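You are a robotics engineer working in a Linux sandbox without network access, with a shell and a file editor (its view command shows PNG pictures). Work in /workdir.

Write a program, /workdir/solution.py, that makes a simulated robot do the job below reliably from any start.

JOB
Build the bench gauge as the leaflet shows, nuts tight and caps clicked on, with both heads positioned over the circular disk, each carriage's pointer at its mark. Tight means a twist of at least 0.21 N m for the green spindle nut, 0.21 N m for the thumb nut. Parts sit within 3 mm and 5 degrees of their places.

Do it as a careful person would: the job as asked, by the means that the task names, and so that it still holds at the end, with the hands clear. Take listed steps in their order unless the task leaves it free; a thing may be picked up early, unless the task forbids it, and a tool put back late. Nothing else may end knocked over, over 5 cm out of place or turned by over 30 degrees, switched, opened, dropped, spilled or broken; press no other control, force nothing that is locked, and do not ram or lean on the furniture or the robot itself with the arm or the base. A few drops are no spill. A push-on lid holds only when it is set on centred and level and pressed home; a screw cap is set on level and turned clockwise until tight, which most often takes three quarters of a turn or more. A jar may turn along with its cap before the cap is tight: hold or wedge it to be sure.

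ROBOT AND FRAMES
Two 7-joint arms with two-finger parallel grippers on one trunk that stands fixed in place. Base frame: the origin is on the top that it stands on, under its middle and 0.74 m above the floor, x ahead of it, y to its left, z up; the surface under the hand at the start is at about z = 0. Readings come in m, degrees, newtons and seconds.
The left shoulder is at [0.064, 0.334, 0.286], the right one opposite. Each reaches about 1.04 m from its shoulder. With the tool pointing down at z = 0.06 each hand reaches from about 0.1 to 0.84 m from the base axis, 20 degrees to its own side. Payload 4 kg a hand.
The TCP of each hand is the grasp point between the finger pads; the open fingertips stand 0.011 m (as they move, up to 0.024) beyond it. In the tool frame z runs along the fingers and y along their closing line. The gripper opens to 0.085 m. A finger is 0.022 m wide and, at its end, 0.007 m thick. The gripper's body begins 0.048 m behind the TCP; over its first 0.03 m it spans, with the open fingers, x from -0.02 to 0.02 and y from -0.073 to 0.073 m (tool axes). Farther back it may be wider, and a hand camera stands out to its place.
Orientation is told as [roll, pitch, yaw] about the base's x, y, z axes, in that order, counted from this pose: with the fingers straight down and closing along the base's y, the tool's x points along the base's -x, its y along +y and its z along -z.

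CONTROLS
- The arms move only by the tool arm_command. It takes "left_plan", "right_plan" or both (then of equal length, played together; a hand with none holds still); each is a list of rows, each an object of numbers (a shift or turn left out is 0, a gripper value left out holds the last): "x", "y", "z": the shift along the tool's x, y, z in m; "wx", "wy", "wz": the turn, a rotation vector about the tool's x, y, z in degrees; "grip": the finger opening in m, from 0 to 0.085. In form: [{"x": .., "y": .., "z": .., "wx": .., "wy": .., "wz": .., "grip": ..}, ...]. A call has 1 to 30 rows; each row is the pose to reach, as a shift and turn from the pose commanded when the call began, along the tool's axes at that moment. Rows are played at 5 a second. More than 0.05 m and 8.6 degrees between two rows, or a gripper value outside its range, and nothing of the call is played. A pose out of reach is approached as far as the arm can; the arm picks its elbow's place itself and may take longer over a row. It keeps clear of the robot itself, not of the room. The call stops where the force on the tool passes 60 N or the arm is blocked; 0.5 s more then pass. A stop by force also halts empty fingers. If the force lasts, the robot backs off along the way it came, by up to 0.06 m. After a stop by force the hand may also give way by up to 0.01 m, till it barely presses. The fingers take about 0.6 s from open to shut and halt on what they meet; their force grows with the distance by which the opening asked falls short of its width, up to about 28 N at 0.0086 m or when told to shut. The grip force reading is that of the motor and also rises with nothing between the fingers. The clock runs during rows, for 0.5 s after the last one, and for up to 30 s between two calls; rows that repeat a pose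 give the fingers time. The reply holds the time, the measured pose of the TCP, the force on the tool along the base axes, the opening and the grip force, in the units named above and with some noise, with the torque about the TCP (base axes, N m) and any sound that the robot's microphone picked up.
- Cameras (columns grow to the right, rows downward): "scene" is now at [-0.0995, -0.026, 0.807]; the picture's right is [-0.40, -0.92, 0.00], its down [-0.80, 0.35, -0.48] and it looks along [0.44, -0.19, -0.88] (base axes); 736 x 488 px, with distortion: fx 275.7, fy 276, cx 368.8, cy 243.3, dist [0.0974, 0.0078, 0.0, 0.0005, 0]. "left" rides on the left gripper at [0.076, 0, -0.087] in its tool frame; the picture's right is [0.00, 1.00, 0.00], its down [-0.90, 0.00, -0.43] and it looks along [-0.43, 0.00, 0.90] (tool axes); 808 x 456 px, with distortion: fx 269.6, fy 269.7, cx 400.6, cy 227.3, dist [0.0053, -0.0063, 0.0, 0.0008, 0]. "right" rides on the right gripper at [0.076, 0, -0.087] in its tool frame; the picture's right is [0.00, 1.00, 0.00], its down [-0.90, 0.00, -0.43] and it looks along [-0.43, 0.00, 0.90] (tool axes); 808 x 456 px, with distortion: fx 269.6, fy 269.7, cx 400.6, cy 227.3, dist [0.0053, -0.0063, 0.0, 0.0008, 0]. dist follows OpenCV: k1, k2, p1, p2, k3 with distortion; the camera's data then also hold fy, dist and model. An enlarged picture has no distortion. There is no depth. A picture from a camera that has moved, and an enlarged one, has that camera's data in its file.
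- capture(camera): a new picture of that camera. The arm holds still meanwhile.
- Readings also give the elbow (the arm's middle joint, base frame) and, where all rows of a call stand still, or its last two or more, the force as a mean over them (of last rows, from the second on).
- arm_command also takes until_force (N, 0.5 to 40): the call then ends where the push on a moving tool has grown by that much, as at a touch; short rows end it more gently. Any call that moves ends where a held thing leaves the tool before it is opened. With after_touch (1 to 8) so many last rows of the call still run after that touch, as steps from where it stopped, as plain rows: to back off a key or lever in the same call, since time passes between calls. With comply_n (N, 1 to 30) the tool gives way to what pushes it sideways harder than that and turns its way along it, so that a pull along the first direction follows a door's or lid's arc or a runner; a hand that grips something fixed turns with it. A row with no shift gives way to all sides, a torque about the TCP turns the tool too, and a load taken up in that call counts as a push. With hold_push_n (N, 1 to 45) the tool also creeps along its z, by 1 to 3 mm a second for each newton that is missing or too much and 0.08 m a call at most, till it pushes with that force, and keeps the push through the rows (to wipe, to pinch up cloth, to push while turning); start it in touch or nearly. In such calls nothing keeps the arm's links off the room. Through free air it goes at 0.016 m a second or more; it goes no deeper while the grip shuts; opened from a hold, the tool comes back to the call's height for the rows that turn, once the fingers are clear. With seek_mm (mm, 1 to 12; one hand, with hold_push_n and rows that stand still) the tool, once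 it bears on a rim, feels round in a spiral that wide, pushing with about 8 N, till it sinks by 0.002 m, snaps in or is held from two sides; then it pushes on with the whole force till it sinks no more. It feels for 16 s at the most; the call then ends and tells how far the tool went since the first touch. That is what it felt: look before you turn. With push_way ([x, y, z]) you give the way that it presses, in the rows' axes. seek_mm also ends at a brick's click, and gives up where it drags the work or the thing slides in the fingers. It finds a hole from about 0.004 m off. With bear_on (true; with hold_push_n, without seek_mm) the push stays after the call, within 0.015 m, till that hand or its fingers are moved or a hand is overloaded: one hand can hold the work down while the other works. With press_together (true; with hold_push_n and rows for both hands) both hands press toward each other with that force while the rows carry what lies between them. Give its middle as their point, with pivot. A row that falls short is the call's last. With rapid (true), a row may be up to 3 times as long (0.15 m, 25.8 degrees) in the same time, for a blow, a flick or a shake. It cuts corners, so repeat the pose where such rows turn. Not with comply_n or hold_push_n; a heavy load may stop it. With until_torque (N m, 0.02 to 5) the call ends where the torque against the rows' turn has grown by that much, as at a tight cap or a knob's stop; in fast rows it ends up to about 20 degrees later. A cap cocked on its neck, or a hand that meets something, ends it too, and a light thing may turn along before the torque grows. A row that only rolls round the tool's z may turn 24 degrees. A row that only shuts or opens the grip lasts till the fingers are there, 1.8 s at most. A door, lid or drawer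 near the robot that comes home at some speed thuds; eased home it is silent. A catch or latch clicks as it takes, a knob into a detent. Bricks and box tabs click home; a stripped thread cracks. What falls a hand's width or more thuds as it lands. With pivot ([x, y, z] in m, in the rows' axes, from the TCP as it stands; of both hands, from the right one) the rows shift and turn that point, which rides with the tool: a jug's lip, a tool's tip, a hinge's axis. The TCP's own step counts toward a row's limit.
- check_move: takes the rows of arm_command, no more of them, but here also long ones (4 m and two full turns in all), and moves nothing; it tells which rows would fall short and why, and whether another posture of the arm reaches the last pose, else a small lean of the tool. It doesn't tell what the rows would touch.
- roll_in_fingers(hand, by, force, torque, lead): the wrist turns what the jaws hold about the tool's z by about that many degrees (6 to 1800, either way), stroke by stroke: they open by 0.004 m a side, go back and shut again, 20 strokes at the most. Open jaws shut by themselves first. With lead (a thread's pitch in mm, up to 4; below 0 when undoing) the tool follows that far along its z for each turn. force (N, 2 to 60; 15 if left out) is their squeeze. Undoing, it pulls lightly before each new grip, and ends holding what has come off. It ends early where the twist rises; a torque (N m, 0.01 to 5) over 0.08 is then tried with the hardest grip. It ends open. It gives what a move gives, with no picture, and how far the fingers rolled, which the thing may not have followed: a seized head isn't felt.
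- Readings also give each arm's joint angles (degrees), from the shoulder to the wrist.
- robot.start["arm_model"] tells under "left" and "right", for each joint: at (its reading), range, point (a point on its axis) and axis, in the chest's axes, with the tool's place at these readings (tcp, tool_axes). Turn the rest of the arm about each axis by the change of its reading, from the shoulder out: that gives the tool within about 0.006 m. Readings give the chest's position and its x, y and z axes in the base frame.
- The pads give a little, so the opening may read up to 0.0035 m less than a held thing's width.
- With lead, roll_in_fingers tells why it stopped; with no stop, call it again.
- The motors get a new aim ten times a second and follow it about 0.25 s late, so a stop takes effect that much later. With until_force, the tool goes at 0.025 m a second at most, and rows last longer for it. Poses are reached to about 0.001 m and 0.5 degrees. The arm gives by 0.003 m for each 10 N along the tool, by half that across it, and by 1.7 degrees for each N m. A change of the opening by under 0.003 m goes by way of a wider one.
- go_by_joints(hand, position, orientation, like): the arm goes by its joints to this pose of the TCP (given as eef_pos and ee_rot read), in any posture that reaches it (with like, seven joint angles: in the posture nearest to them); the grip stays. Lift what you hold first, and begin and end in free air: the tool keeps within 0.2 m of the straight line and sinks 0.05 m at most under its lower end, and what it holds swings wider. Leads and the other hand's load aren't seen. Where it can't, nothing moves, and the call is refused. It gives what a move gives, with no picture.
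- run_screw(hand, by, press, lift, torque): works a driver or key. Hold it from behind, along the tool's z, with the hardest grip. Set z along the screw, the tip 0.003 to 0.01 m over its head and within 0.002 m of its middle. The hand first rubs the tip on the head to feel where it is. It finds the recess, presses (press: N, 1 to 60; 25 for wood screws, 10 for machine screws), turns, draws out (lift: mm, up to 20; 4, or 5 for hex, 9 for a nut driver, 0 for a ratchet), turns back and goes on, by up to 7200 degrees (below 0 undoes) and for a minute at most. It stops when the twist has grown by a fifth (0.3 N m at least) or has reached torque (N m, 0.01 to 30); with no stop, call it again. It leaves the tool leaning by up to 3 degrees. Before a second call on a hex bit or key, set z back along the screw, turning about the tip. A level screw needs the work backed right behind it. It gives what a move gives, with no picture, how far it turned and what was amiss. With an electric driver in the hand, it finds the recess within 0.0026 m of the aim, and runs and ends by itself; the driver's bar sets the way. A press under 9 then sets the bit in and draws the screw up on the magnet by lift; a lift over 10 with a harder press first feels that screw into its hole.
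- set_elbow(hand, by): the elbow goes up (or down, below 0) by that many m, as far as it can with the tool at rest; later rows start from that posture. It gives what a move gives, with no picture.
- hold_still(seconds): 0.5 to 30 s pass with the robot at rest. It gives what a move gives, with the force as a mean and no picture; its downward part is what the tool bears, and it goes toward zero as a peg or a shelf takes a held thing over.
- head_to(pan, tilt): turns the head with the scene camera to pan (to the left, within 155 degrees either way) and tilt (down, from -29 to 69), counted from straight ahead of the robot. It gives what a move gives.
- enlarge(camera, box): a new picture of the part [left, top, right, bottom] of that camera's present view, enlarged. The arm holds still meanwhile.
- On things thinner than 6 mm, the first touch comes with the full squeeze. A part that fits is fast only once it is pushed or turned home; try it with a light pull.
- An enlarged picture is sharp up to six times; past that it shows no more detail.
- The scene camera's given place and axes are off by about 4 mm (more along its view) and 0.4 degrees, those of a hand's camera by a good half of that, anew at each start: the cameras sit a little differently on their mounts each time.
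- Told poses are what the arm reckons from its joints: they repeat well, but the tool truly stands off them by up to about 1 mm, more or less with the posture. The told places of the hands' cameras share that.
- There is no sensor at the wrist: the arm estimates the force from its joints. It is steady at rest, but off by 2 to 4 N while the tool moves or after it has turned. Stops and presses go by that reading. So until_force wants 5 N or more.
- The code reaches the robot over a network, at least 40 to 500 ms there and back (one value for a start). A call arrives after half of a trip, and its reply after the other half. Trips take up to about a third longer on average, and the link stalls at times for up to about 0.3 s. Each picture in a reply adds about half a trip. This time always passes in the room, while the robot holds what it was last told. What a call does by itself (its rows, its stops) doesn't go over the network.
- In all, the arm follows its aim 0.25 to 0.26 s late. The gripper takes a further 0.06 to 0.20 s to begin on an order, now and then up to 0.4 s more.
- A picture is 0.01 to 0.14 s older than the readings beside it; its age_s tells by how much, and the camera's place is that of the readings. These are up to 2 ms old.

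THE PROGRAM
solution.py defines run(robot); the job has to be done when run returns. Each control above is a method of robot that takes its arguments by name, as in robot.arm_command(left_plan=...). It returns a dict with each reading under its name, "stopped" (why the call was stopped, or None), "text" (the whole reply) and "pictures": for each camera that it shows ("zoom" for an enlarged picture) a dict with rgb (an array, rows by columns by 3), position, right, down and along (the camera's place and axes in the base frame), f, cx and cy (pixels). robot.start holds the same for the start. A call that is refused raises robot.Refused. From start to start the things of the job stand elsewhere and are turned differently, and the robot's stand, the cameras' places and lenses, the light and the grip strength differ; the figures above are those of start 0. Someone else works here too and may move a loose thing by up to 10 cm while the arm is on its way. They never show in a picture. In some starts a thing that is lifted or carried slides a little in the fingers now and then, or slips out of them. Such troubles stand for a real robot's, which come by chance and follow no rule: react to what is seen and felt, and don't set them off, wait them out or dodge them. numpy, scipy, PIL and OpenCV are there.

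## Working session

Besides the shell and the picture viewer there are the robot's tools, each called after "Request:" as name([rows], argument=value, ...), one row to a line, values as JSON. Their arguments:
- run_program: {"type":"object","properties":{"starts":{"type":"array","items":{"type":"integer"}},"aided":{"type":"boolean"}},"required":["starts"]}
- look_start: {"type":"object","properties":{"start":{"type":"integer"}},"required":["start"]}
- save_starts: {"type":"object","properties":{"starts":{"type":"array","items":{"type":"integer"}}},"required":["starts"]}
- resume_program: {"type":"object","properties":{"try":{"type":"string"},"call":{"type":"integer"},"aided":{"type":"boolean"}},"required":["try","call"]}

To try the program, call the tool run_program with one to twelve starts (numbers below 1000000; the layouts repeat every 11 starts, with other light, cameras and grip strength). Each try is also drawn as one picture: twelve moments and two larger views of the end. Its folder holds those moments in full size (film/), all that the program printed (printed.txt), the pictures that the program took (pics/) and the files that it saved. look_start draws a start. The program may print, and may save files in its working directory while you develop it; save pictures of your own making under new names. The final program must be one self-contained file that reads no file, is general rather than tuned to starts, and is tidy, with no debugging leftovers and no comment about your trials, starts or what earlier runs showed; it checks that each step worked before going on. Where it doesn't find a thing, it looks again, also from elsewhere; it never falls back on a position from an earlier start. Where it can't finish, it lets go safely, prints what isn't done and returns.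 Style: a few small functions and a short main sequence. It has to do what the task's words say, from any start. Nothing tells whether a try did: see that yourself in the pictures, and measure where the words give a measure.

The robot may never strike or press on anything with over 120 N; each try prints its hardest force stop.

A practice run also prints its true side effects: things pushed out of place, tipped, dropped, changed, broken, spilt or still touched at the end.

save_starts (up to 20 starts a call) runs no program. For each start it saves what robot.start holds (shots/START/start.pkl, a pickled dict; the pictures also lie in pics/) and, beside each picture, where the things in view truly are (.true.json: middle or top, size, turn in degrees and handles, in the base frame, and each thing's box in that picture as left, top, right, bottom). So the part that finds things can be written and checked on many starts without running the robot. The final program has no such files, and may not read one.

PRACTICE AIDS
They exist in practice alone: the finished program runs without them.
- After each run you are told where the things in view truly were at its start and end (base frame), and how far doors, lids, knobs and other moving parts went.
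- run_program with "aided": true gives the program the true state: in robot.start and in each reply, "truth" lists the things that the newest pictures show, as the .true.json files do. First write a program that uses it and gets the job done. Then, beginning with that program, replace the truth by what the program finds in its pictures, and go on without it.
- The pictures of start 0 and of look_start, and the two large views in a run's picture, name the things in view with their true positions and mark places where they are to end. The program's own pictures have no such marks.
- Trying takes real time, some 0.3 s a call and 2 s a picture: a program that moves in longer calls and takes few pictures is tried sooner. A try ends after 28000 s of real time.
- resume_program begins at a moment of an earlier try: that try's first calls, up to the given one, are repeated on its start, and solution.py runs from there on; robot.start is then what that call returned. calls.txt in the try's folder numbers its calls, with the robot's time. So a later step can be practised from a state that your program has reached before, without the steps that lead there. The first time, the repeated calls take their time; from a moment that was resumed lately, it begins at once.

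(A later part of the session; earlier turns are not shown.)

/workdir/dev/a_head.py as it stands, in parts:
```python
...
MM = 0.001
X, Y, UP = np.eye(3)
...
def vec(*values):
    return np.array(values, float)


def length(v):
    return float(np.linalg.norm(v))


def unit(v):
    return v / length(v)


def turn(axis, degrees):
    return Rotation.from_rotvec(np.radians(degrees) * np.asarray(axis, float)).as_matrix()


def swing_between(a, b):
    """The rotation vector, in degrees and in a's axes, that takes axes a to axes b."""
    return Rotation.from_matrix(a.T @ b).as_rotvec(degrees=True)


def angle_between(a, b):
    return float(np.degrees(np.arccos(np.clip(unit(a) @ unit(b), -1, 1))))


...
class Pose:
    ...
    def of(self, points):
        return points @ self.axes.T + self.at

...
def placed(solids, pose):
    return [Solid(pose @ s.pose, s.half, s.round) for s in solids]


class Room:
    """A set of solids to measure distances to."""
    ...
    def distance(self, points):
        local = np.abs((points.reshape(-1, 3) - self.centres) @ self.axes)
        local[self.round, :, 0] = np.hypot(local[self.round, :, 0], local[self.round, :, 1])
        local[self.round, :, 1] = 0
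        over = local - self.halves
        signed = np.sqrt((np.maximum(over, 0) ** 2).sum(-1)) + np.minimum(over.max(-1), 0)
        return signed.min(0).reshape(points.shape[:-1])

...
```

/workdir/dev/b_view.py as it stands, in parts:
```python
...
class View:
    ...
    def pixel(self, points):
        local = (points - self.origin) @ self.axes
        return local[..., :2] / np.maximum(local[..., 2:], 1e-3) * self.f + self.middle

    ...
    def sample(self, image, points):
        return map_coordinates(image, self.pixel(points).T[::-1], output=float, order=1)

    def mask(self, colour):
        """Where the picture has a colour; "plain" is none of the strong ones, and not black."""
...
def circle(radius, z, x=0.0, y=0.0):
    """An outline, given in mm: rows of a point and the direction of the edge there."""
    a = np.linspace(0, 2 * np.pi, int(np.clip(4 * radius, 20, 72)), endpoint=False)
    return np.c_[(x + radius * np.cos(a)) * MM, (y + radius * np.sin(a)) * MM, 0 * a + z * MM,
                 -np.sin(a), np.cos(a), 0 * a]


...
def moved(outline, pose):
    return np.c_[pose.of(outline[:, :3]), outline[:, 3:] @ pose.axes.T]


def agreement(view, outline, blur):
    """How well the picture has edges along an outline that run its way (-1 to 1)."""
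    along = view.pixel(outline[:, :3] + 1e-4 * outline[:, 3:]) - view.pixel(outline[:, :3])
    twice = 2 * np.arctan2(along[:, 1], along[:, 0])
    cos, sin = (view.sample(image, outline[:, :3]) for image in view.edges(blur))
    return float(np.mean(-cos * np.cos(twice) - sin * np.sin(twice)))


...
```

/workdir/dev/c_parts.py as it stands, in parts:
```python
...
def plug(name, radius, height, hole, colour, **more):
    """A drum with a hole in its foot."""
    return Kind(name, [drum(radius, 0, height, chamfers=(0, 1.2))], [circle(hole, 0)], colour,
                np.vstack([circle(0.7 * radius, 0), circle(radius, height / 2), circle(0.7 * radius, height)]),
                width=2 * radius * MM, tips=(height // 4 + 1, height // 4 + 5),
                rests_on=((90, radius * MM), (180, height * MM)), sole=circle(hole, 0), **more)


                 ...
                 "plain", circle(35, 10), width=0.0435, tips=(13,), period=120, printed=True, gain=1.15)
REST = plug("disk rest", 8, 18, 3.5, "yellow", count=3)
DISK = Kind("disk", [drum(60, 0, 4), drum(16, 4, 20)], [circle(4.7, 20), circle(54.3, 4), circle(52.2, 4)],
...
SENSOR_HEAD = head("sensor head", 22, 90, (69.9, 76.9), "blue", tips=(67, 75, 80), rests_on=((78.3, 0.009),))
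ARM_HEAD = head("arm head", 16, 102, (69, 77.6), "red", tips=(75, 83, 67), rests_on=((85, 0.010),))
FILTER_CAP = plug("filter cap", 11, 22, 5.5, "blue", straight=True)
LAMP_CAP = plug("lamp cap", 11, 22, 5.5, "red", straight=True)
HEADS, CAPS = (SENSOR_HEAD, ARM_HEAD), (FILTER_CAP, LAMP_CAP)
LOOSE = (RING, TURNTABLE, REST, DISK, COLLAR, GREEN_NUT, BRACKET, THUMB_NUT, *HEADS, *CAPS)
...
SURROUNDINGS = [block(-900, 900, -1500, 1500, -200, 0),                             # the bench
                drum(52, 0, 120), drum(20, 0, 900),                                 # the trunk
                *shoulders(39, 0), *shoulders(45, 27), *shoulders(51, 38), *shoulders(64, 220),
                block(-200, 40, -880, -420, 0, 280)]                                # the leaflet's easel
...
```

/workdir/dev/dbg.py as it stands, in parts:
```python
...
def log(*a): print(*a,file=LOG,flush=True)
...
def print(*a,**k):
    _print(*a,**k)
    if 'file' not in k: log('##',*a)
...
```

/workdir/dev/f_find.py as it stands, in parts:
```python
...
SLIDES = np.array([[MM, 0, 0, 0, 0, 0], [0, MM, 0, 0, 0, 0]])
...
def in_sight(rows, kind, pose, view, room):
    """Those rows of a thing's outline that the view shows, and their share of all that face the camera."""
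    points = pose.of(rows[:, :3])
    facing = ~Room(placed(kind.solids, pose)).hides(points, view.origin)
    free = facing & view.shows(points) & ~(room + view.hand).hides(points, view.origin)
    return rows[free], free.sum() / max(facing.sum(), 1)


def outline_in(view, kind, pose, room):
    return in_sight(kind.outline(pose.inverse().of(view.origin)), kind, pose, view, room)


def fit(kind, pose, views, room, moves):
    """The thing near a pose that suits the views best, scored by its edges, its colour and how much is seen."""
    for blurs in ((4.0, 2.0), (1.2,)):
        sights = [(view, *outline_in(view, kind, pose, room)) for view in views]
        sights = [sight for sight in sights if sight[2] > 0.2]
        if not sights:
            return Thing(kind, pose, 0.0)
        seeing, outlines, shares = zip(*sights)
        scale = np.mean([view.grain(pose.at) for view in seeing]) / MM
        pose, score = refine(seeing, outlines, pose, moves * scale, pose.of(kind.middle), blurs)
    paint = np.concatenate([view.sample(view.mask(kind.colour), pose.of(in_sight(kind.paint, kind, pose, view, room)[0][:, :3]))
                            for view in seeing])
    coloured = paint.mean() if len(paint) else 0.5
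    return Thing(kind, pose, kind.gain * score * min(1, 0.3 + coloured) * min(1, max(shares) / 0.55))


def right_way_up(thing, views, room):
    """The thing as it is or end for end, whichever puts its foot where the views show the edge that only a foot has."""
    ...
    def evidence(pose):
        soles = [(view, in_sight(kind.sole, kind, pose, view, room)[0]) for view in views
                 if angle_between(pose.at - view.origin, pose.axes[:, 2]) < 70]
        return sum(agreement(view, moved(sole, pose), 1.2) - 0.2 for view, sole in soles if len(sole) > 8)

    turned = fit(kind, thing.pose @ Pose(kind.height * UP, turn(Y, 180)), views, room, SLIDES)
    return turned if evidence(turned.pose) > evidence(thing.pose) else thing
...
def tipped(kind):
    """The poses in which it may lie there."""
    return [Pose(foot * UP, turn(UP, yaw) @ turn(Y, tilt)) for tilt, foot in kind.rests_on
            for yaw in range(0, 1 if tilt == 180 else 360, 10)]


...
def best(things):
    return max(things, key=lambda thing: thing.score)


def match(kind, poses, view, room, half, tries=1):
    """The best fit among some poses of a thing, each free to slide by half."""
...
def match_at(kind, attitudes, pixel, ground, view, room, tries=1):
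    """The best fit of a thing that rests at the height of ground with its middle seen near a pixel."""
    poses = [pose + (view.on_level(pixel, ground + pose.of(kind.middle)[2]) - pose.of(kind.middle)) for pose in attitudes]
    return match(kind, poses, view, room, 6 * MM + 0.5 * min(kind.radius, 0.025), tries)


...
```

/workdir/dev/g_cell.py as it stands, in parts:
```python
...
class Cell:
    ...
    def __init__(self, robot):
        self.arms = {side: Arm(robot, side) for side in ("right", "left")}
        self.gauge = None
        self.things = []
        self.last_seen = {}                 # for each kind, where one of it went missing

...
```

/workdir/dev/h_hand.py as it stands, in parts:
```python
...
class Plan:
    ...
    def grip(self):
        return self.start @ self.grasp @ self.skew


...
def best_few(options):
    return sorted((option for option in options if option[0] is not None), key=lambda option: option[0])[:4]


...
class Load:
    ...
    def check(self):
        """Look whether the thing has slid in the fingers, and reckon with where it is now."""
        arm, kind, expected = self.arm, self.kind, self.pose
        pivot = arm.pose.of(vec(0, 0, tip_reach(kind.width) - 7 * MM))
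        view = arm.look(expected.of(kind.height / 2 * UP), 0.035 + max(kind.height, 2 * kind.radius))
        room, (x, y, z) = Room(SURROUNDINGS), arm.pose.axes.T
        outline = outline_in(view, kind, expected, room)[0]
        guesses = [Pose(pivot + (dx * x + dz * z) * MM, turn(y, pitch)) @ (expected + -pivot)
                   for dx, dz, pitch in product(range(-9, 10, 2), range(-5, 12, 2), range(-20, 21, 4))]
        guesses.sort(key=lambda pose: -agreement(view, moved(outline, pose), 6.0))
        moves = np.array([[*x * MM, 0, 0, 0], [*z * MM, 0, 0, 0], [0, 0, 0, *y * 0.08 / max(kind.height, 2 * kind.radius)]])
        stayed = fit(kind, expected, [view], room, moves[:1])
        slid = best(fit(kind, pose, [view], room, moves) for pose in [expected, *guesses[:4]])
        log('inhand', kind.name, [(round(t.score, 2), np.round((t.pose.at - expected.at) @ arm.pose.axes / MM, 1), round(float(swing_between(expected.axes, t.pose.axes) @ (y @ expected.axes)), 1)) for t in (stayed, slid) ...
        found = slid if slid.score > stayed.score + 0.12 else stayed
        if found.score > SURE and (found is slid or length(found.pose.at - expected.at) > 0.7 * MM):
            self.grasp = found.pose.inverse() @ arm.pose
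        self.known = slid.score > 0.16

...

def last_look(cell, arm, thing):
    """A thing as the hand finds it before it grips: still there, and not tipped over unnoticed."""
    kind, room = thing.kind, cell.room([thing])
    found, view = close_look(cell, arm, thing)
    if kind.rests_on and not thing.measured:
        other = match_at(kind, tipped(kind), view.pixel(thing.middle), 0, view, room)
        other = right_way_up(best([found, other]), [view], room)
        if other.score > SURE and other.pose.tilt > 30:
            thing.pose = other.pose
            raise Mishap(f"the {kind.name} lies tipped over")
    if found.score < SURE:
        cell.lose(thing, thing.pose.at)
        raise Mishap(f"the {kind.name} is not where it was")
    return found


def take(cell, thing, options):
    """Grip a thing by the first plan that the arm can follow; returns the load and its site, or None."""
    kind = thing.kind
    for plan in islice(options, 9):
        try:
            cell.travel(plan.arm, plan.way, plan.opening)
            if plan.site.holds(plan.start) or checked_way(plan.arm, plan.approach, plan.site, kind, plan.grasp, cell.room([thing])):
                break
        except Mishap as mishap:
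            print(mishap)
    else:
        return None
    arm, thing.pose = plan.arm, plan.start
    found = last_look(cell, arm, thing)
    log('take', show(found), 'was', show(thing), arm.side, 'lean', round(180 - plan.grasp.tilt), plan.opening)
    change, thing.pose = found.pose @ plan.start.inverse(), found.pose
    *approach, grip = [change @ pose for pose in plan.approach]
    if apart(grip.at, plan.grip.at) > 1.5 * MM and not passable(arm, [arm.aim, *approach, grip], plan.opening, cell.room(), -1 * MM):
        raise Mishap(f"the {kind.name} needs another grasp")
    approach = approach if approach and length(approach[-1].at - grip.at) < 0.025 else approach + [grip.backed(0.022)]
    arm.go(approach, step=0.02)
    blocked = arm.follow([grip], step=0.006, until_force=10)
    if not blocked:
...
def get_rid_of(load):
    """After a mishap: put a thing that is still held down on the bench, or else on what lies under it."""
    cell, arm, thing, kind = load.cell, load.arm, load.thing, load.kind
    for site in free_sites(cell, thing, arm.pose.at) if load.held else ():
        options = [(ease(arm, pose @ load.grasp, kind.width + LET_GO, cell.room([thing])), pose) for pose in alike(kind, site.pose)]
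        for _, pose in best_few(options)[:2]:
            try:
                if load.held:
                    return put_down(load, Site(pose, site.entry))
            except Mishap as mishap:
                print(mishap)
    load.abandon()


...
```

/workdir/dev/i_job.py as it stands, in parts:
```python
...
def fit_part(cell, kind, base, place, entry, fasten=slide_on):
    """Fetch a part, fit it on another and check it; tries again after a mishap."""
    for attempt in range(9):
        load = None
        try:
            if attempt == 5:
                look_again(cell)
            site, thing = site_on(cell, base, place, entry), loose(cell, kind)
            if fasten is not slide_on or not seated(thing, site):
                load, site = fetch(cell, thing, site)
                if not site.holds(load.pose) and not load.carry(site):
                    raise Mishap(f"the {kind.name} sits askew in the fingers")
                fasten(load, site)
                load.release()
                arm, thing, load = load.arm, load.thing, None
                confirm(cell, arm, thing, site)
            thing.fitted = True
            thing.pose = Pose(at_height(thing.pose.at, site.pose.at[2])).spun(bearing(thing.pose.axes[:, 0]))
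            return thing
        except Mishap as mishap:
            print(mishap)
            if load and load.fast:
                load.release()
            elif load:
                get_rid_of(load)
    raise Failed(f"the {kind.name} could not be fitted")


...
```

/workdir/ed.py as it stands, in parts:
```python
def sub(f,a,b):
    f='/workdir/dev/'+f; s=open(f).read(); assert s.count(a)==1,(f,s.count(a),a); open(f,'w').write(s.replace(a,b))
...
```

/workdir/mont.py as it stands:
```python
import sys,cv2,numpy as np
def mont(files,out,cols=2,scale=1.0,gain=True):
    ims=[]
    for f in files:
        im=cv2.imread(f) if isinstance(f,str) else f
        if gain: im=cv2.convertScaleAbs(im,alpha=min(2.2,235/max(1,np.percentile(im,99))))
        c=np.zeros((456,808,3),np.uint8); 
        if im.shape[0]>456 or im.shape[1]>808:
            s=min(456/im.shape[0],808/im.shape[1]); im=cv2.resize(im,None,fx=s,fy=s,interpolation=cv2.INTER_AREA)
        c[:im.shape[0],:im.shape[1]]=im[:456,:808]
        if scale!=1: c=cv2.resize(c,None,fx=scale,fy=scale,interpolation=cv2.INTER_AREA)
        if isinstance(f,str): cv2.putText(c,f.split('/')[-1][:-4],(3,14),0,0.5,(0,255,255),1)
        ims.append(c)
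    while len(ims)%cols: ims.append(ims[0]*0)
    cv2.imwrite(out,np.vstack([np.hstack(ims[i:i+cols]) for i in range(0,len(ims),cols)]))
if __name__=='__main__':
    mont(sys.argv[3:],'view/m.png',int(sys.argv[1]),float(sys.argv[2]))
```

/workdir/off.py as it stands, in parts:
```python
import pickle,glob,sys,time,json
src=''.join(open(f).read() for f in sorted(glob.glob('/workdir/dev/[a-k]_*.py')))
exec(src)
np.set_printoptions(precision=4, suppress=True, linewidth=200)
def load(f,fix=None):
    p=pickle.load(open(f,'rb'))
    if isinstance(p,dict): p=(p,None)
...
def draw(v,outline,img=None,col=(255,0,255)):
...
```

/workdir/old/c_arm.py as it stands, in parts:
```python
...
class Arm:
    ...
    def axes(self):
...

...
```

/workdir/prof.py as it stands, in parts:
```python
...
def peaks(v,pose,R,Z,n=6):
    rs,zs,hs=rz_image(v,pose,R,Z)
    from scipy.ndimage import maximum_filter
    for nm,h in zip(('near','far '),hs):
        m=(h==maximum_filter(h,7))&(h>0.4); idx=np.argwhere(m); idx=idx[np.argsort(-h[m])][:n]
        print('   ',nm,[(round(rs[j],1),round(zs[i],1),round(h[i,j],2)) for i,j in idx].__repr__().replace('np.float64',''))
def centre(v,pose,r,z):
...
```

View /workdir/view/m.png

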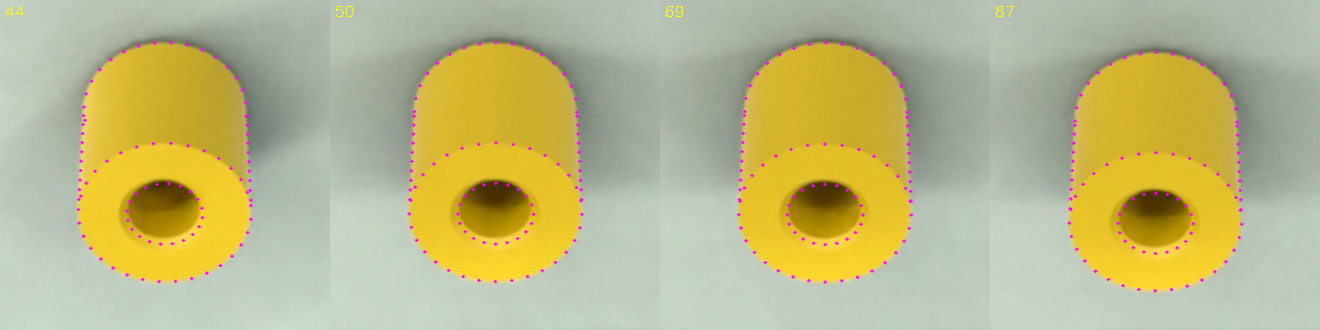

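```bash
cd /workdir; grep -E ' look |measured lamp|take lamp' runs/025_start0/log.txt | grep -B3 'take lamp cap \[ 318.4' | cut -c1-100
sed -n '/===== heads/,/===== caps/p' runs/026_start11/log.txt | grep -vE ' (check|arm_c|go_by) ' | sed 's/np.float64//g; s/array//g' | cut -c1-175 | awk '/ look /{printf "[%s] ",$4; next}{print}'
grep -E '^##|take disk rest|fall short|inhand disk' runs/026_start13/log.txt | cut -c1-220 | uniq | head -50
```

```text
430 r look 66
measured lamp cap [ 318.6 -578.    21.3] yaw 180.0 tilt 179.8 s 0.70 was lamp cap [ 318.8 -578.1   2
437 r look 67
take lamp cap [ 318.4 -578.2   21.3] yaw -150.0 tilt 179.8 s 0.75 was lamp cap [ 318.6 -578.    21.3
===== heads 1276.2 2118
[76] base head bracket [ 284.1 -127.8  154. ] yaw -0.2 tilt 0.0 s 0.70 [0.14   0.9767 0.    ]
[77] [78] measured sensor head [212.  247.3   0. ] yaw 0.0 tilt 0.0 s 0.82 was sensor head [212.4 247.6   0. ] yaw 0.0 tilt 0.0 s 0.68
[79] take sensor head [212.2 247.8   0. ] yaw -105.0 tilt 0.0 s 0.65 was sensor head [212.  247.3   0. ] yaw -105.0 tilt 0.0 s 0.68 right lean 0 0.057999999999999996
## the right arm stopped: stopped in row 9 (right hand): the held thing left the tool; the commanded pose is now the measured one
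[80] base head bracket [ 284.2 -127.5  154. ] yaw -0.2 tilt 0.0 s 0.69 [0.0492 0.2185 0.    ]
[81] [82] [83] measured sensor head [206.7 254.7   9.7] yaw -21.8 tilt 78.3 s 0.64 was sensor head [206.2 254.    9. ] yaw -21.6 tilt 78.3 s 0.54
[84] ## the sensor head is not where it was
[85] base head bracket [ 283.9 -128.   154. ] yaw -0.3 tilt 0.0 s 0.65 [-0.246 -0.441  0.   ]
[86] [87] [88] measured sensor head [207.  255.4   8.4] yaw -22.0 tilt 78.2 s 0.66 was sensor head [207.  255.2   9. ] yaw -22.4 tilt 78.3 s 0.57
[89] ## the sensor head is not where it was
[90] base head bracket [ 283.9 -127.9  154. ] yaw -0.1 tilt 0.0 s 0.64 [-0.0124  0.0931  0.    ]
[91] [92] [93] measured sensor head [206.9 255.3   8.1] yaw -21.6 tilt 78.2 s 0.66 was sensor head [207.  255.3   9. ] yaw -22.6 tilt 78.3 s 0.57
[94] ## the sensor head is not where it was
[95] base head bracket [ 283.9 -127.9  154. ] yaw -0.1 tilt 0.0 s 0.66 [-0.0275 -0.0396  0.    ]
[96] [97] [98] measured sensor head [206.9 255.3   8.4] yaw -21.5 tilt 78.2 s 0.66 was sensor head [206.9 255.4   9. ] yaw -22.5 tilt 78.3 s 0.56
[99] ## the sensor head is not where it was
[100] [101] [102] [103] [104] [105] [106] [107] base head bracket [ 284.  -127.9  154. ] yaw -0.1 tilt 0.0 s 0.66 [0.0821 0.0682 0.    ]
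[108] [109] measured sensor head [206.7 255.3   8.4] yaw -22.1 tilt 78.1 s 0.66 was sensor head [207.1 254.3   9. ] yaw -22.0 tilt 78.3 s 0.62
[110] ## the sensor head is not where it was
[111] base head bracket [ 283.9 -128.   154. ] yaw -0.2 tilt 0.0 s 0.66 [-0.1241 -0.1603  0.    ]
[112] [113] [114] measured sensor head [206.7 255.4   8.7] yaw -21.6 tilt 78.3 s 0.65 was sensor head [206.8 255.1   9. ] yaw -22.5 tilt 78.3 s 0.57
[115] ## the sensor head is not where it was
[116] base head bracket [ 284.  -127.8  154. ] yaw -0.2 tilt 0.0 s 0.68 [0.0885 0.2203 0.    ]
[117] [118] [119] measured sensor head [206.9 255.3   8.8] yaw -22.1 tilt 78.3 s 0.65 was sensor head [207.1 255.1   9. ] yaw -22.4 tilt 78.3 s 0.57
[120] ## the sensor head is not where it was
[121] base head bracket [ 283.8 -128.1  154. ] yaw -0.2 tilt 0.0 s 0.64 [-0.1957 -0.2723  0.    ]
[122] [123] [124] measured sensor head [206.7 255.1   8.8] yaw -21.9 tilt 78.3 s 0.66 was sensor head [207.1 255.4   9. ] yaw -22.5 tilt 78.3 s 0.56
[125] take sensor head [205.6 254.6   8.8] yaw 158.3 tilt 78.3 s 0.75 was sensor head [206.7 255.1   8.8] yaw 157.8 tilt 78.3 s 0.56 left lean 30 0.057999999999999996
[126] inhand sensor head [(0.58, ([-0.1,  0. , -0. ]), 0.0), (0.64, ([ 1.1, -0. , -0.4]), 0.5)]
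short sensor head [ 1.391  -0.5361 -0.8238]
[127] confirm sensor head [ 326.2 -128.5  104. ] yaw 164.8 tilt 0.0 s 0.20 [ 1.6343 -0.2921  0.    ]
[128] confirm2 sensor head [ 324.5 -129.   104.7] yaw 164.8 tilt 0.6 s 0.73 [-0.0644 -0.7411  0.7085]
[129] base head bracket [ 284.  -212.1  154. ] yaw 0.0 tilt 0.0 s 0.72 [-0.1606 -0.3286  0.    ]
[130] [131] measured arm head [227.8 143.4   0. ] yaw 0.0 tilt 0.0 s 0.73 was arm head [228.3 142.8   0. ] yaw 0.0 tilt 0.0 s 0.58
[132] take arm head [228.1 143.9   0. ] yaw -165.0 tilt 0.0 s 0.70 was arm head [227.8 143.4   0. ] yaw -165.0 tilt 0.0 s 0.58 right lean 0 0.046
[133] inhand arm head [(0.65, ([ 0.1, -0. , -0. ]), 0.0), (0.65, ([-0.2,  0. ,  0. ]), -0.2)]
short arm head [ 0.3432 -0.0785  0.5999]
[134] confirm arm head [ 325.  -212.3  104. ] yaw -150.0 tilt 0.0 s 0.81 [ 0.1083 -0.1809  0.    ]
===== caps 1958.0 2895
take disk rest [ 309.7 -532.     0. ] yaw 135.0 tilt 0.0 s 0.77 was disk rest [ 308.9 -532.9    0. ] yaw 135.0 tilt 0.0 s 0.73 right lean 15 0.03
inhand disk rest [(0.46, array([ 0.3,  0. , -0. ]), 0.0), (0.46, array([-0.3,  0. ,  0.7]), -0.3)]
inhand disk rest [(0.58, array([-0.5, -0. ,  0. ]), 0.0), (0.6, array([-0.3,  0. , -0.3]), -0.2)]
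take disk rest [ 153.3 -256.7    0. ] yaw -45.0 tilt 0.0 s 0.71 was disk rest [ 153.9 -255.8    0. ] yaw -45.0 tilt 0.0 s 0.67 left lean 30 0.023
inhand disk rest [(0.38, array([-0.7, -0. ,  0. ]), 0.0), (0.46, array([ 0.9, -0. , -2.2]), 0.2)]
inhand disk rest [(np.float64(0.08), array([ 0.6,  0. , -0. ]), 0.0), (np.float64(0.14), array([ 3. , -0. , -4.2]), -1.2)]
## the disk rest sits askew in the fingers
## there is no way to carry the disk rest
188 l check left hand would fall short: row 13, 14 (row 13: joint 5, 7 at its end (1 is at the shoulder); short by 0.004 m and 15.0 degrees; another posture of the arm reaches the last pose)
189 l check left hand would fall short: row 13, 14 (row 13: joint 5, 7 at its end (1 is at the shoulder); short by 0.004 m and 15.0 degrees; another posture of the arm reaches the last pose)
190 l check left hand would fall short: row 13, 14 (row 13: joint 5, 7 at its end (1 is at the shoulder); short by 0.004 m and 15.0 degrees; another posture of the arm reaches the last pose)
191 l check left hand would fall short: row 13, 14 (row 13: joint 5, 7 at its end (1 is at the shoulder); short by 0.004 m and 15.0 degrees; another posture of the arm reaches the last pose)
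192 l check left hand would fall short: row 13, 14 (row 13: joint 5, 7 at its end (1 is at the shoulder); short by 0.004 m and 15.0 degrees; another posture of the arm reaches the last pose)
193 l check left hand would fall short: row 13, 14 (row 13: joint 5, 7 at its end (1 is at the shoulder); short by 0.004 m and 15.0 degrees; another posture of the arm reaches the last pose)
## there is no way to carry the disk rest
194 l check left hand would fall short: row 12, 13 (row 12: joint 5, 7 at its end (1 is at the shoulder); short by 0.006 m and 27.0 degrees; another posture of the arm reaches the last pose)
195 l check left hand would fall short: row 12, 13 (row 12: joint 5, 7 at its end (1 is at the shoulder); short by 0.006 m and 27.0 degrees; another posture of the arm reaches the last pose)
196 l check left hand would fall short: row 12, 13 (row 12: joint 5, 7 at its end (1 is at the shoulder); short by 0.006 m and 27.0 degrees; another posture of the arm reaches the last pose)
197 l check left hand would fall short: row 12, 13 (row 12: joint 5, 7 at its end (1 is at the shoulder); short by 0.006 m and 27.0 degrees; another posture of the arm reaches the last pose)
198 l check left hand would fall short: row 12, 13 (row 12: joint 5, 7 at its end (1 is at the shoulder); short by 0.006 m and 27.0 degrees; another posture of the arm reaches the last pose)
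199 l check left hand would fall short: row 12, 13 (row 12: joint 5, 7 at its end (1 is at the shoulder); short by 0.006 m and 27.0 degrees; another posture of the arm reaches the last pose)
## there is no way to carry the disk rest
take disk rest [  83.3 -404.3    0. ] yaw 120.0 tilt 0.0 s 0.74 was disk rest [  82.8 -404.7    0. ] yaw 120.0 tilt 0.0 s 0.70 right lean 45 0.03
inhand disk rest [(0.36, array([-0.2,  0. , -0. ]), 0.0), (0.38, array([-7. , -0. ,  9.9]), -1.5)]
inhand disk rest [(np.float64(0.57), array([ 0.1,  0. , -0. ]), 0.0), (np.float64(0.6), array([-0.2, -0. ,  0.4]), -0.4)]
inhand disk [(0.55, array([ 0.2, -0. , -0. ]), 0.0), (0.66, array([0.1, 0. , 0.9]), -0.3)]
## The gauge is built.
```

```bash
cd /workdir; grep -A42 'take disk rest \[ 153.3' runs/026_start13/log.txt | grep -v 'fall short' | cut -c1-190;  grep -A22 '^199 l check' runs/026_start13/log.txt | cut -c1-170; grep -B3 -A1 -m1 ' look 84' runs/026_start11/log.txt | cut -c1-170
n=$(grep -B1 'inhand disk rest \[(np.float64(0.08' runs/026_start13/log.txt | head -1 | awk '{print $4}'); echo $n
python - <<EOF
exec(open('off.py').read())
ims=[draw(load(f),np.zeros((0,6))) for f in ['runs/026_start11/v084.pkl','runs/026_start11/v125.pkl','runs/026_start13/v%03d.pkl'%($n-1),'runs/026_start13/v%03d.pkl'%$n]]
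mont(ims,'view/m.png',2,0.8,gain=False)
room=Room(SURROUNDINGS)
v=load('runs/025_start0/v067.pkl'); t=fit(LAMP_CAP,Pose(vec(.3184,-.5782,.022),turn(Y,180)),[v],room,SLIDES)
print(t.score,np.round([agreement(v,moved(circle(r,0),t.pose),1.2) for r in np.arange(5,7,.2)],2))
EOF
```

```text
take disk rest [ 153.3 -256.7    0. ] yaw -45.0 tilt 0.0 s 0.71 was disk rest [ 153.9 -255.8    0. ] yaw -45.0 tilt 0.0 s 0.67 left lean 30 0.023
177 l arm_c  t 398.6 [ 142.4 -245.    48.9] [0.1, -30.1, -45.1] F [-1.0, 2.3, 1.8] w 0.0224 j3 11.1 j7 84.0 ex 0.01 tz -0.12 
178 l arm_c {'until_force': 10} t 400.2 [ 149.6 -253.3   29.3] [0.1, -30.1, -45.1] F [-2.4, 0.9, 0.0] w 0.0224 j3 12.3 j7 82.9 ex 0.0091 tz 0.17 
179 l arm_c  t 401.2 [ 149.4 -253.1   29.5] [0.1, -30.1, -45.1] F [-1.3, 2.0, -0.3] w 0.0224 j3 12.3 j7 82.9 ex 0.0091 tz 0.09 
180 l arm_c  t 402.5 [ 149.4 -253.1   29.4] [0.1, -30.1, -45.1] F [-1.4, 0.8, 0.5] w 0.016 j3 12.3 j7 82.9 ex 0.0091 tz 0.13 
181 l check every row is in reach
182 l arm_c  t 409.5 [ 348.9 -305.2  187.9] [-0.2, -30.3, -59.3] F [-2.0, -1.0, -0.6] w 0.016 j3 -18.8 j7 150.3 ex 0.217 tz 0.23 
184 l look 36
inhand disk rest [(0.38, array([-0.7, -0. ,  0. ]), 0.0), (0.46, array([ 0.9, -0. , -2.2]), 0.2)]
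185 l arm_c  t 412.7 [ 348.4 -306.7  108.2] [-0.1, -30.1, -59.8] F [-2.4, 0.9, -0.6] w 0.016 j3 -13.9 j7 144.7 ex 0.222 tz 0.14 
187 l look 37
inhand disk rest [(np.float64(0.08), array([ 0.6,  0. , -0. ]), 0.0), (np.float64(0.14), array([ 3. , -0. , -4.2]), -1.2)]
## the disk rest sits askew in the fingers
## there is no way to carry the disk rest
## there is no way to carry the disk rest
## there is no way to carry the disk rest
## there is no way to carry the disk rest
200 l arm_c {'until_force': 6} t 458.2 [ 348.9 -306.2   98.3] [-0.3, -30.1, -59.7] F [0.5, -1.8, 1.3] w 0.016 j3 -13.3 j7 143.9 ex 0.2231 tz -0.09 ['stopped in row 4 (left hand): the force o
201 l arm_c  t 459.3 [ 349.  -305.4   98.1] [0.1, -29.9, -59.8] F [1.3, -1.2, 2.6] w 0.0241 j3 -13.2 j7 143.9 ex 0.2221 tz -0.07 
202 l arm_c  t 460.5 [ 342.4 -294.5  119.7] [0.1, -29.9, -59.8] F [-0.3, -1.1, 0.4] w 0.0241 j3 -14.3 j7 143.9 ex 0.217 tz 0.18 
203 l arm_c  t 461.8 [ 328.6 -271.1  168.3] [0.1, -29.9, -59.8] F [1.5, -0.8, 2.1] w 0.0241 j3 -17.6 j7 144.9 ex 0.206 tz 0.1 
204 l check every row is in reach
205 l arm_c  t 463.7 [ 328.3 -270.7  300.7] [0.1, -29.9, -59.8] F [-0.3, -0.1, 2.5] w 0.0241 j3 -25.3 j7 155.2 ex 0.195 tz 0.13 
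206 l go_by  t 472.3 [294.8 609.6 380.2] [0.1, 0.3, -129.9] F [8.5, -1.3, 3.3] w 0.0241 j3 5.4 j7 1.0 ex 0.0901 tz 0.24 
207 r go_by  t 478.4 [ 310.4 -239.5  300. ] [0.2, 15.1, 120.2] F [0.2, -1.9, -2.7] w 0.0853 j3 -3.8 j7 -101.5 ex 0.0368 tz 0.12 
208 r check every row is in reach
209 r arm_c  t 480.2 [ 308.8 -239.5  185.1] [0.1, 14.9, 120.1] F [0.2, 0.6, -0.2] w 0.0853 j3 -4.7 j7 -111.1 ex 0.0959 tz 0.07 
211 r look 38
base turntable [ 325.7 -268.5   50. ] yaw -179.9 tilt 0.0 s 0.67 [-0.9007  0.506   0.    ]
212 r arm_c  t 483.4 [ 317.6 -252.9  320.1] [0.0, 14.9, 120.0] F [-1.5, 0.2, -2.1] w 0.0853 j3 -3.3 j7 -97.2 ex 0.0276 tz 0.11 
214 r look 39
199 l check left hand would fall short: row 12, 13 (row 12: joint 5, 7 at its end (1 is at the shoulder); short by 0.006 m and 27.0 degrees; another posture of the arm re
## there is no way to carry the disk rest
200 l arm_c {'until_force': 6} t 458.2 [ 348.9 -306.2   98.3] [-0.3, -30.1, -59.7] F [0.5, -1.8, 1.3] w 0.016 j3 -13.3 j7 143.9 ex 0.2231 tz -0.09 ['stopped in row 4 (lef
201 l arm_c  t 459.3 [ 349.  -305.4   98.1] [0.1, -29.9, -59.8] F [1.3, -1.2, 2.6] w 0.0241 j3 -13.2 j7 143.9 ex 0.2221 tz -0.07 
202 l arm_c  t 460.5 [ 342.4 -294.5  119.7] [0.1, -29.9, -59.8] F [-0.3, -1.1, 0.4] w 0.0241 j3 -14.3 j7 143.9 ex 0.217 tz 0.18 
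203 l arm_c  t 461.8 [ 328.6 -271.1  168.3] [0.1, -29.9, -59.8] F [1.5, -0.8, 2.1] w 0.0241 j3 -17.6 j7 144.9 ex 0.206 tz 0.1 
204 l check every row is in reach
205 l arm_c  t 463.7 [ 328.3 -270.7  300.7] [0.1, -29.9, -59.8] F [-0.3, -0.1, 2.5] w 0.0241 j3 -25.3 j7 155.2 ex 0.195 tz 0.13 
206 l go_by  t 472.3 [294.8 609.6 380.2] [0.1, 0.3, -129.9] F [8.5, -1.3, 3.3] w 0.0241 j3 5.4 j7 1.0 ex 0.0901 tz 0.24 
207 r go_by  t 478.4 [ 310.4 -239.5  300. ] [0.2, 15.1, 120.2] F [0.2, -1.9, -2.7] w 0.0853 j3 -3.8 j7 -101.5 ex 0.0368 tz 0.12 
208 r check every row is in reach
209 r arm_c  t 480.2 [ 308.8 -239.5  185.1] [0.1, 14.9, 120.1] F [0.2, 0.6, -0.2] w 0.0853 j3 -4.7 j7 -111.1 ex 0.0959 tz 0.07 
211 r look 38
base turntable [ 325.7 -268.5   50. ] yaw -179.9 tilt 0.0 s 0.67 [-0.9007  0.506   0.    ]
212 r arm_c  t 483.4 [ 317.6 -252.9  320.1] [0.0, 14.9, 120.0] F [-1.5, 0.2, -2.1] w 0.0853 j3 -3.3 j7 -97.2 ex 0.0276 tz 0.11 
214 r look 39
215 r arm_c  t 487.2 [ 350.6 -347.5  212. ] [0.0, -15.0, 90.1] F [1.1, -0.9, 0.6] w 0.0853 j3 25.8 j7 -56.9 ex 0.12 tz 0.1 
217 r look 40
218 r arm_c  t 490.4 [ 349.6 -347.6  300.4] [-0.1, -14.8, 90.1] F [1.1, -1.2, 0.0] w 0.0853 j3 25.0 j7 -66.3 ex 0.068 tz 0.04 
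219 r go_by  t 492.8 [ 332.7 -279.9  300.3] [0.1, 15.1, 120.0] F [-0.1, -1.7, -2.2] w 0.0853 j3 -0.3 j7 -92.5 ex 0.032 tz 0.04 
220 r check every row is in reach
221 r arm_c  t 494.5 [ 331.7 -280.   211.7] [0.1, 15.0, 120.0] F [0.5, -1.2, -1.8] w 0.0853 j3 -0.9 j7 -98.9 ex 0.0761 tz 0.21 
223 r look 41
671 l check every row is in reach
672 l arm_c  t 1391.0 [341.6 199.9  85.3] [-0.1, -48.3, 158.1] F [1.1, -3.3, 1.4] w 0.058 j3 -0.4 j7 -1.2 ex 0.375 tz -0.34 
673 l check every row is in reach
675 l look 84
## the sensor head is not where it was
37
0.7491236022077886 [ 0.36  0.41  0.35  0.36  0.18  0.47  0.78  0.21  0.03 -0.01]
```

View /workdir/view/m.png

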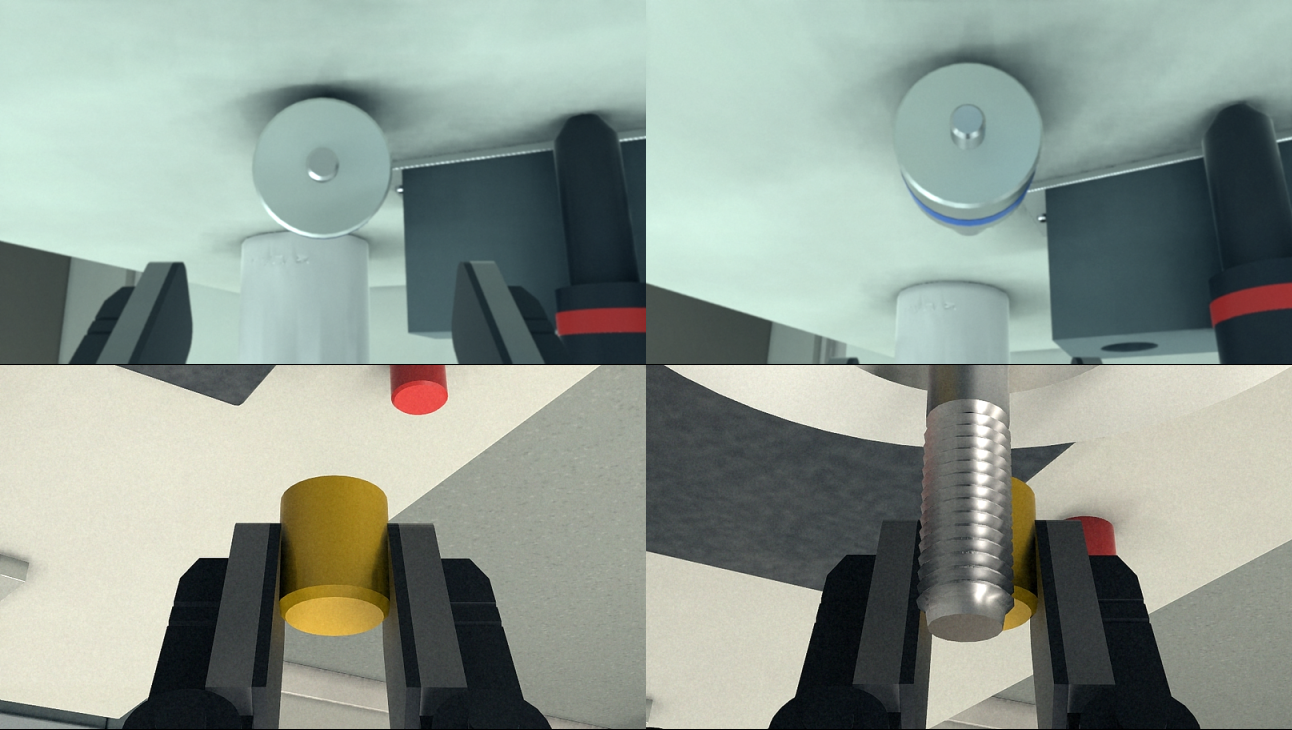

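```bash
cd /workdir; sed -n '/===== brackets/,/===== thumb/p' runs/026_start14/log.txt | grep -B14 -A3 -E '^##' | sed 's/np.float64//g; s/array//g' | cut -c1-200
```

```text
374 r check every row is in reach
375 r arm_c  t 767.8 [ 179.2 -571.5  105.6] [0.1, 0.2, 73.3] F [-1.9, 1.0, 0.1] w 0.0504 j3 0.3 j7 -43.1 ex 0.1071 tz -0.01 
376 r check every row is in reach
378 r look 56
take head bracket [ 190.2 -533.4    0. ] yaw -106.9 tilt 0.0 s 0.79 was head bracket [ 190.2 -533.4    0. ] yaw -106.8 tilt 0.0 s 0.71 right lean 0 0.049999999999999996
379 r arm_c  t 771.8 [ 178.9 -571.1   47.3] [0.2, 0.1, 73.3] F [-2.0, 0.4, -0.2] w 0.0504 j3 0.6 j7 -42.4 ex 0.14 tz 0.0 
380 r arm_c {'until_force': 10} t 773.3 [ 179.1 -571.6   25.5] [0.1, -0.3, 72.8] F [-0.4, -0.2, 1.2] w 0.0504 j3 0.0 j7 -41.9 ex 0.1499 tz 0.0 
381 r arm_c  t 774.1 [ 179.2 -571.8   25.6] [0.0, -0.3, 72.8] F [-0.3, 0.1, 1.1] w 0.0504 j3 0.0 j7 -41.9 ex 0.15 tz -0.02 
382 r arm_c  t 774.9 [ 178.2 -571.2   25.6] [0.0, -0.3, 73.3] F [-0.3, -0.2, 1.2] w 0.0504 j3 -0.1 j7 -41.5 ex 0.149 tz 0.0 
383 r arm_c  t 775.7 [ 178.2 -571.2   25.6] [0.0, 0.2, 73.3] F [-0.1, -0.3, 1.2] w 0.0504 j3 0.5 j7 -41.9 ex 0.152 tz -0.07 
384 r arm_c  t 776.5 [ 179.1 -571.8   25.8] [0.0, 0.2, 73.3] F [0.2, 0.3, 1.2] w 0.0504 j3 0.6 j7 -42.0 ex 0.153 tz -0.06 
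385 r arm_c  t 777.7 [ 179.  -571.7   25.7] [0.0, 0.2, 73.3] F [0.1, 0.1, 1.0] w 0.0 j3 0.6 j7 -42.0 ex 0.1531 tz -0.06 
386 r arm_c  t 778.9 [ 179.  -571.7   25.7] [0.0, 0.2, 73.3] F [0.1, 0.0, 1.2] w 0.0497 j3 0.6 j7 -42.0 ex 0.1531 tz -0.05 
387 r arm_c  t 780.5 [ 178.3 -571.2  105.9] [-0.1, -0.1, 73.3] F [0.6, -1.3, 0.3] w 0.0497 j3 1.3 j7 -41.3 ex 0.107 tz 0.16 
## the fingers did not get the head bracket
388 r arm_c  t 782.4 [ 178.5 -571.4  300.5] [-0.1, 0.0, 73.3] F [-1.4, -1.2, -0.7] w 0.0497 j3 3.2 j7 -42.7 ex 0.0399 tz -0.04 
389 r go_by  t 789.5 [ 248.6 -211.6  300.3] [-0.2, 14.9, -90.2] F [0.9, -0.9, -0.4] w 0.0497 j3 -0.5 j7 83.7 ex -0.0441 tz -0.07 
390 r check every row is in reach
--
take head bracket [ 126.  -516.9    0. ] yaw -112.8 tilt 0.0 s 0.74 was head bracket [ 126.5 -516.2    0. ] yaw -112.8 tilt 0.0 s 0.71 right lean 15 0.049999999999999996
453 r arm_c  t 891.6 [ 121.1 -539.7   51.8] [7.2, -15.1, 67.3] F [0.5, -1.4, -2.3] w 0.0504 j3 2.1 j7 -27.8 ex 0.106 tz 0.4 
454 r arm_c {'until_force': 10} t 893.1 [ 121.4 -533.6   30.4] [7.2, -15.1, 67.3] F [-1.0, 1.4, -0.7] w 0.0504 j3 1.6 j7 -27.1 ex 0.1111 tz -0.1 
455 r arm_c  t 894.8 [ 121.5 -533.7   30.7] [7.2, -15.0, 67.2] F [-0.5, 1.1, -0.5] w 0.0364 j3 1.6 j7 -27.2 ex 0.1111 tz -0.11 
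456 r check every row is in reach
457 r arm_c  t 900.2 [ 211.4 -397.1  236.2] [3.6, -15.1, 123.6] F [-1.2, 1.1, -2.5] w 0.0364 j3 -18.5 j7 -22.8 ex 0.0452 tz 0.12 
458 r arm_c  t 902.6 [ 300.7 -262.5  215.9] [-0.1, -15.0, -179.9] F [-2.0, 1.4, -0.6] w 0.0364 j3 -43.7 j7 -21.9 ex 0.15 tz -0.03 
460 r look 66
inhand head bracket [(0.29, ([-0.4,  0. , -0. ]), 0.0), (0.29, ([-1.2,  0. ,  1.1]), -0.6)]
461 r arm_c  t 905.1 [ 299.4 -262.4  208.7] [-0.1, -15.0, 180.0] F [-1.4, 0.7, -1.1] w 0.0364 j3 -43.4 j7 -22.5 ex 0.1541 tz 0.0 
462 r arm_c  t 906.0 [ 299.9 -262.5  208.6] [-0.1, -15.0, 180.0] F [-1.6, 1.0, -0.8] w 0.0364 j3 -43.4 j7 -22.5 ex 0.1541 tz -0.05 
463 r arm_c  t 906.8 [ 299.8 -262.5  208.6] [-0.1, -14.9, 180.0] F [-1.7, 1.1, -1.0] w 0.0364 j3 -43.4 j7 -22.5 ex 0.1541 tz -0.06 
464 r arm_c  t 907.6 [ 300.  -262.2  209.2] [0.4, -15.0, -179.6] F [-0.1, 1.0, -1.1] w 0.0364 j3 -43.5 j7 -22.9 ex 0.156 tz -0.04 
465 r arm_c {'until_force': 7} t 909.5 [ 301.8 -261.9  190.1] [0.4, -15.1, -179.6] F [1.1, 1.4, 3.0] w 0.0259 j3 -42.4 j7 -24.5 ex 0.173 tz -0.17 ['stopped in row 6 (right hand): the force on the tool
## the head bracket left the fingers
466 r arm_c  t 911.4 [ 302.  -261.8  192.1] [0.6, -14.7, -179.7] F [-0.8, 0.3, 0.5] w 0.0439 j3 -42.4 j7 -24.6 ex 0.17 tz 0.13 
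467 r arm_c  t 912.9 [ 299.9 -261.8  299.2] [0.4, -15.1, -179.8] F [-1.2, -0.2, 0.8] w 0.0439 j3 -42.8 j7 -17.0 ex 0.1021 tz -0.17 
468 r go_by  t 917.3 [ 219.  -245.3  300.6] [0.0, 15.2, 150.0] F [-0.2, -0.6, -1.3] w 0.0439 j3 -0.6 j7 -87.9 ex -0.026 tz 0.2 
```

```bash
cd /workdir; cat > /tmp/e6.py <<'EOF'
exec(open('/workdir/ed.py').read())
sub('c_parts.py','8, 18, 3.5,','8, 18, 4.2,')
sub('c_parts.py','11, 22, 5.5, "blue"','11, 22, 6.2, "blue"')
sub('c_parts.py','11, 22, 5.5, "red"','11, 22, 6.2, "red"')
sub('c_parts.py','np.vstack([circle(0.7 * radius, 0), circle(radius, height / 2), circle(0.7 * radius, height)])','np.vstack([circle(0.75 * radius, 0), circle(radius, height / 2), circle(0.75 * radius, height)])')
sub('f_find.py','''    paint = np.concatenate([view.sample(view.mask(kind.colour), pose.of(in_sight(kind.paint, kind, pose, view, room)[0][:, :3]))
                            for view in seeing])
''','''    paint = np.concatenate([paint_in(view, kind, pose, room) for view in seeing])
''')
sub('f_find.py','''def fit(''','''def paint_in(view, kind, pose, room):
    """Whether a thing has its colour, at each point of its paint that the view shows at more than a glance."""
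    points = pose.of(in_sight(kind.paint, kind, pose, view, room)[0][:, :3])
    nearer = points + 5 * MM * unit(view.origin - pose.of(kind.middle))
    return view.sample(view.mask(kind.colour), points[Room(placed(kind.solids, pose)).distance(nearer) > 1 * MM])


def fit(''')
sub('f_find.py','''        soles = [(view, in_sight(kind.sole, kind, pose, view, room)[0]) for view in views
                 if angle_between(pose.at - view.origin, pose.axes[:, 2]) < 70]
        return sum(agreement(view, moved(sole, pose), 1.2) - 0.2 for view, sole in soles if len(sole) > 8)
''','''        soles = [(view, in_sight(kind.sole, kind, pose, view, room)[0]) for view in views
                 if angle_between(pose.at - view.origin, pose.axes[:, 2]) < 70]
        return sum(max(agreement(view, moved(sole * size, pose), 1.2) for size in (0.85, 0.93, 1, 1.05)) - 0.22
                   for view, sole in soles if len(sole) > 8)
''')
sub('h_hand.py','''        room, (x, y, z) = Room(SURROUNDINGS), arm.pose.axes.T
        outline = outline_in(view, kind, expected, room)[0]
''','''        room, (x, y, z) = self.cell.room([self.thing]), arm.pose.axes.T
        outline = outline_in(view, kind, expected, room)[0]
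        if len(outline) < 0.5 * len(outline_in(view, kind, expected, Room(SURROUNDINGS))[0]):
            return
''')
sub('h_hand.py','''        """Look whether the thing has slid in the fingers, and reckon with where it is now."""''',
'''        """Look whether the thing has slid in the fingers, unless something hides it, and reckon with where it is now."""''')
sub('h_hand.py','''        for _, pose in best_few(options)[:2]:
''','''        options = [(cost + 0.1 * length(swing_between(load.pose.axes, pose.axes)), pose) for cost, pose in options if cost is not None]
        for _, pose in best_few(options)[:3:2]:
''')
sub('h_hand.py','''    for plan in islice(options, 9):
''','''    for plan in islice(fresh_first(options, cell.grips), 9):
''')
sub('h_hand.py','''    arm, thing.pose = plan.arm, plan.start
''','''    arm, thing.pose = plan.arm, plan.start
    cell.grips.append(plan.grip)
''')
sub('h_hand.py','''def last_look(''','''def fresh_first(options, grips):
    """The plans in their order, but last those whose grip has been tried twice already."""
    stale = []
    for plan in options:
        if sum(length(plan.grip.at - grip.at) < 0.012 and length(swing_between(plan.grip.axes, grip.axes)) < 12 for grip in grips) < 2:
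            yield plan
        else:
            stale.append(plan)
            if len(stale) > 3:
                break
    yield from stale


def last_look(''')
sub('g_cell.py','''        self.last_seen = {} ''','''        self.grips = []                     # the grips that were tried for the part at hand
        self.last_seen = {} ''')
sub('i_job.py','''    for attempt in range(9):
''','''    cell.grips.clear()
    for attempt in range(12):
''')
sub('i_job.py','if attempt == 5:','if attempt == 7:')
EOF
python /tmp/e6.py; ./mk.sh dev/dbg.py
cat > t15.py <<'EOF'
__name__='x'
exec(open('plan_test.py').read())
import re as _re
from multiprocessing import Pool
room=Room(SURROUNDINGS); KN={k.name:k for k in LOOSE}
def one(a):
    f,name,p,s=a; kind=KN[name]; v=load(f); found=match(kind,[Pose(p)],v,room,0.008)
    other=match_at(kind,tipped(kind),v.pixel(p+kind.middle),0,v,room); o=right_way_up(best([found,other]),[v],room)
    return f[5:-4],name,s,round(found.score,2),round(other.score,2),round(o.pose.tilt)
jobs=[]
for d in sorted(glob.glob('runs/026*')):
    for l in open(d+'/log.txt'):
        m=_re.match(r'\d+ . look (\d+)',l)
        if m: n=int(m[1])
        m=_re.match(r'take (.*?) \[(.*?)\].* tilt 0.0 s ([\d.]+) was',l)
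        if m and KN[m[1]].rests_on and KN[m[1]].height<0.03: jobs.append((f'{d}/v{n:03d}.pkl',m[1],vec(*map(float,m[2].split()))*MM,float(m[3])))
with Pool(6) as P: R=P.map(one,jobs)
print(len(R)); 
for r in R:
    if r[5]>5 or r[3]<r[2]-0.04 or r[3]<0.55 or r[4]>r[3]-0.08: print(r)
v=load('runs/026_start11/v084.pkl'); print(match(SENSOR_HEAD,[Pose(vec(.2067,.2547,.009),turn(UP,-21.8)@turn(Y,78.3))],v,room,0.008).score)
EOF
python t15.py
```

```text
1951 solution.pyTraceback (most recent call last):
  File "/workdir/t15.py", line 17, in <module>
    with Pool(6) as P: R=P.map(one,jobs)
                         ~~~~~^^^^^^^^^^
    return self._map_async(func, iterable, mapstar, chunksize).get()
           ~~~~~~~~~~~~~~~~~~~~~~~~~~~~~~~~~~~~~~~~~~~~~~~~~~~~~~~^^
    raise self._value
    put(task)
    ~~~^^^^^^
    self._send_bytes(_ForkingPickler.dumps(obj))
                     ~~~~~~~~~~~~~~~~~~~~~^^^^^
    cls(buf, protocol).dump(obj)
    ~~~~~~~~~~~~~~~~~~~~~~~^^^^^
_pickle.PicklingError: Can't pickle <function one at 0x7f54b1c937e0>: import of module 'x' failed
```

```bash
cd /workdir; sed -i 's/^with Pool(6) as P: R=P.map(one,jobs)/R=list(map(one,jobs))/' t15.py; time python t15.py
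```

```text
123
('026_start17/v033', 'disk rest', 0.74, 0.74, 0.67, 0)
('026_start17/v080', 'thumb nut', 0.57, 0.54, 0.28, 0)
('026_start19/v044', 'disk rest', 0.62, 0.61, 0.79, 180)
('026_start19/v050', 'disk rest', 0.61, 0.61, 0.79, 180)
('026_start19/v056', 'disk rest', 0.62, 0.62, 0.79, 180)
('026_start19/v069', 'disk rest', 0.61, 0.6, 0.79, 180)
('026_start19/v075', 'disk rest', 0.62, 0.63, 0.8, 180)
('026_start19/v081', 'disk rest', 0.61, 0.62, 0.79, 180)
0.6225083476631671
real	0m40.071s
user	0m37.908s
sys	0m2.428s
```

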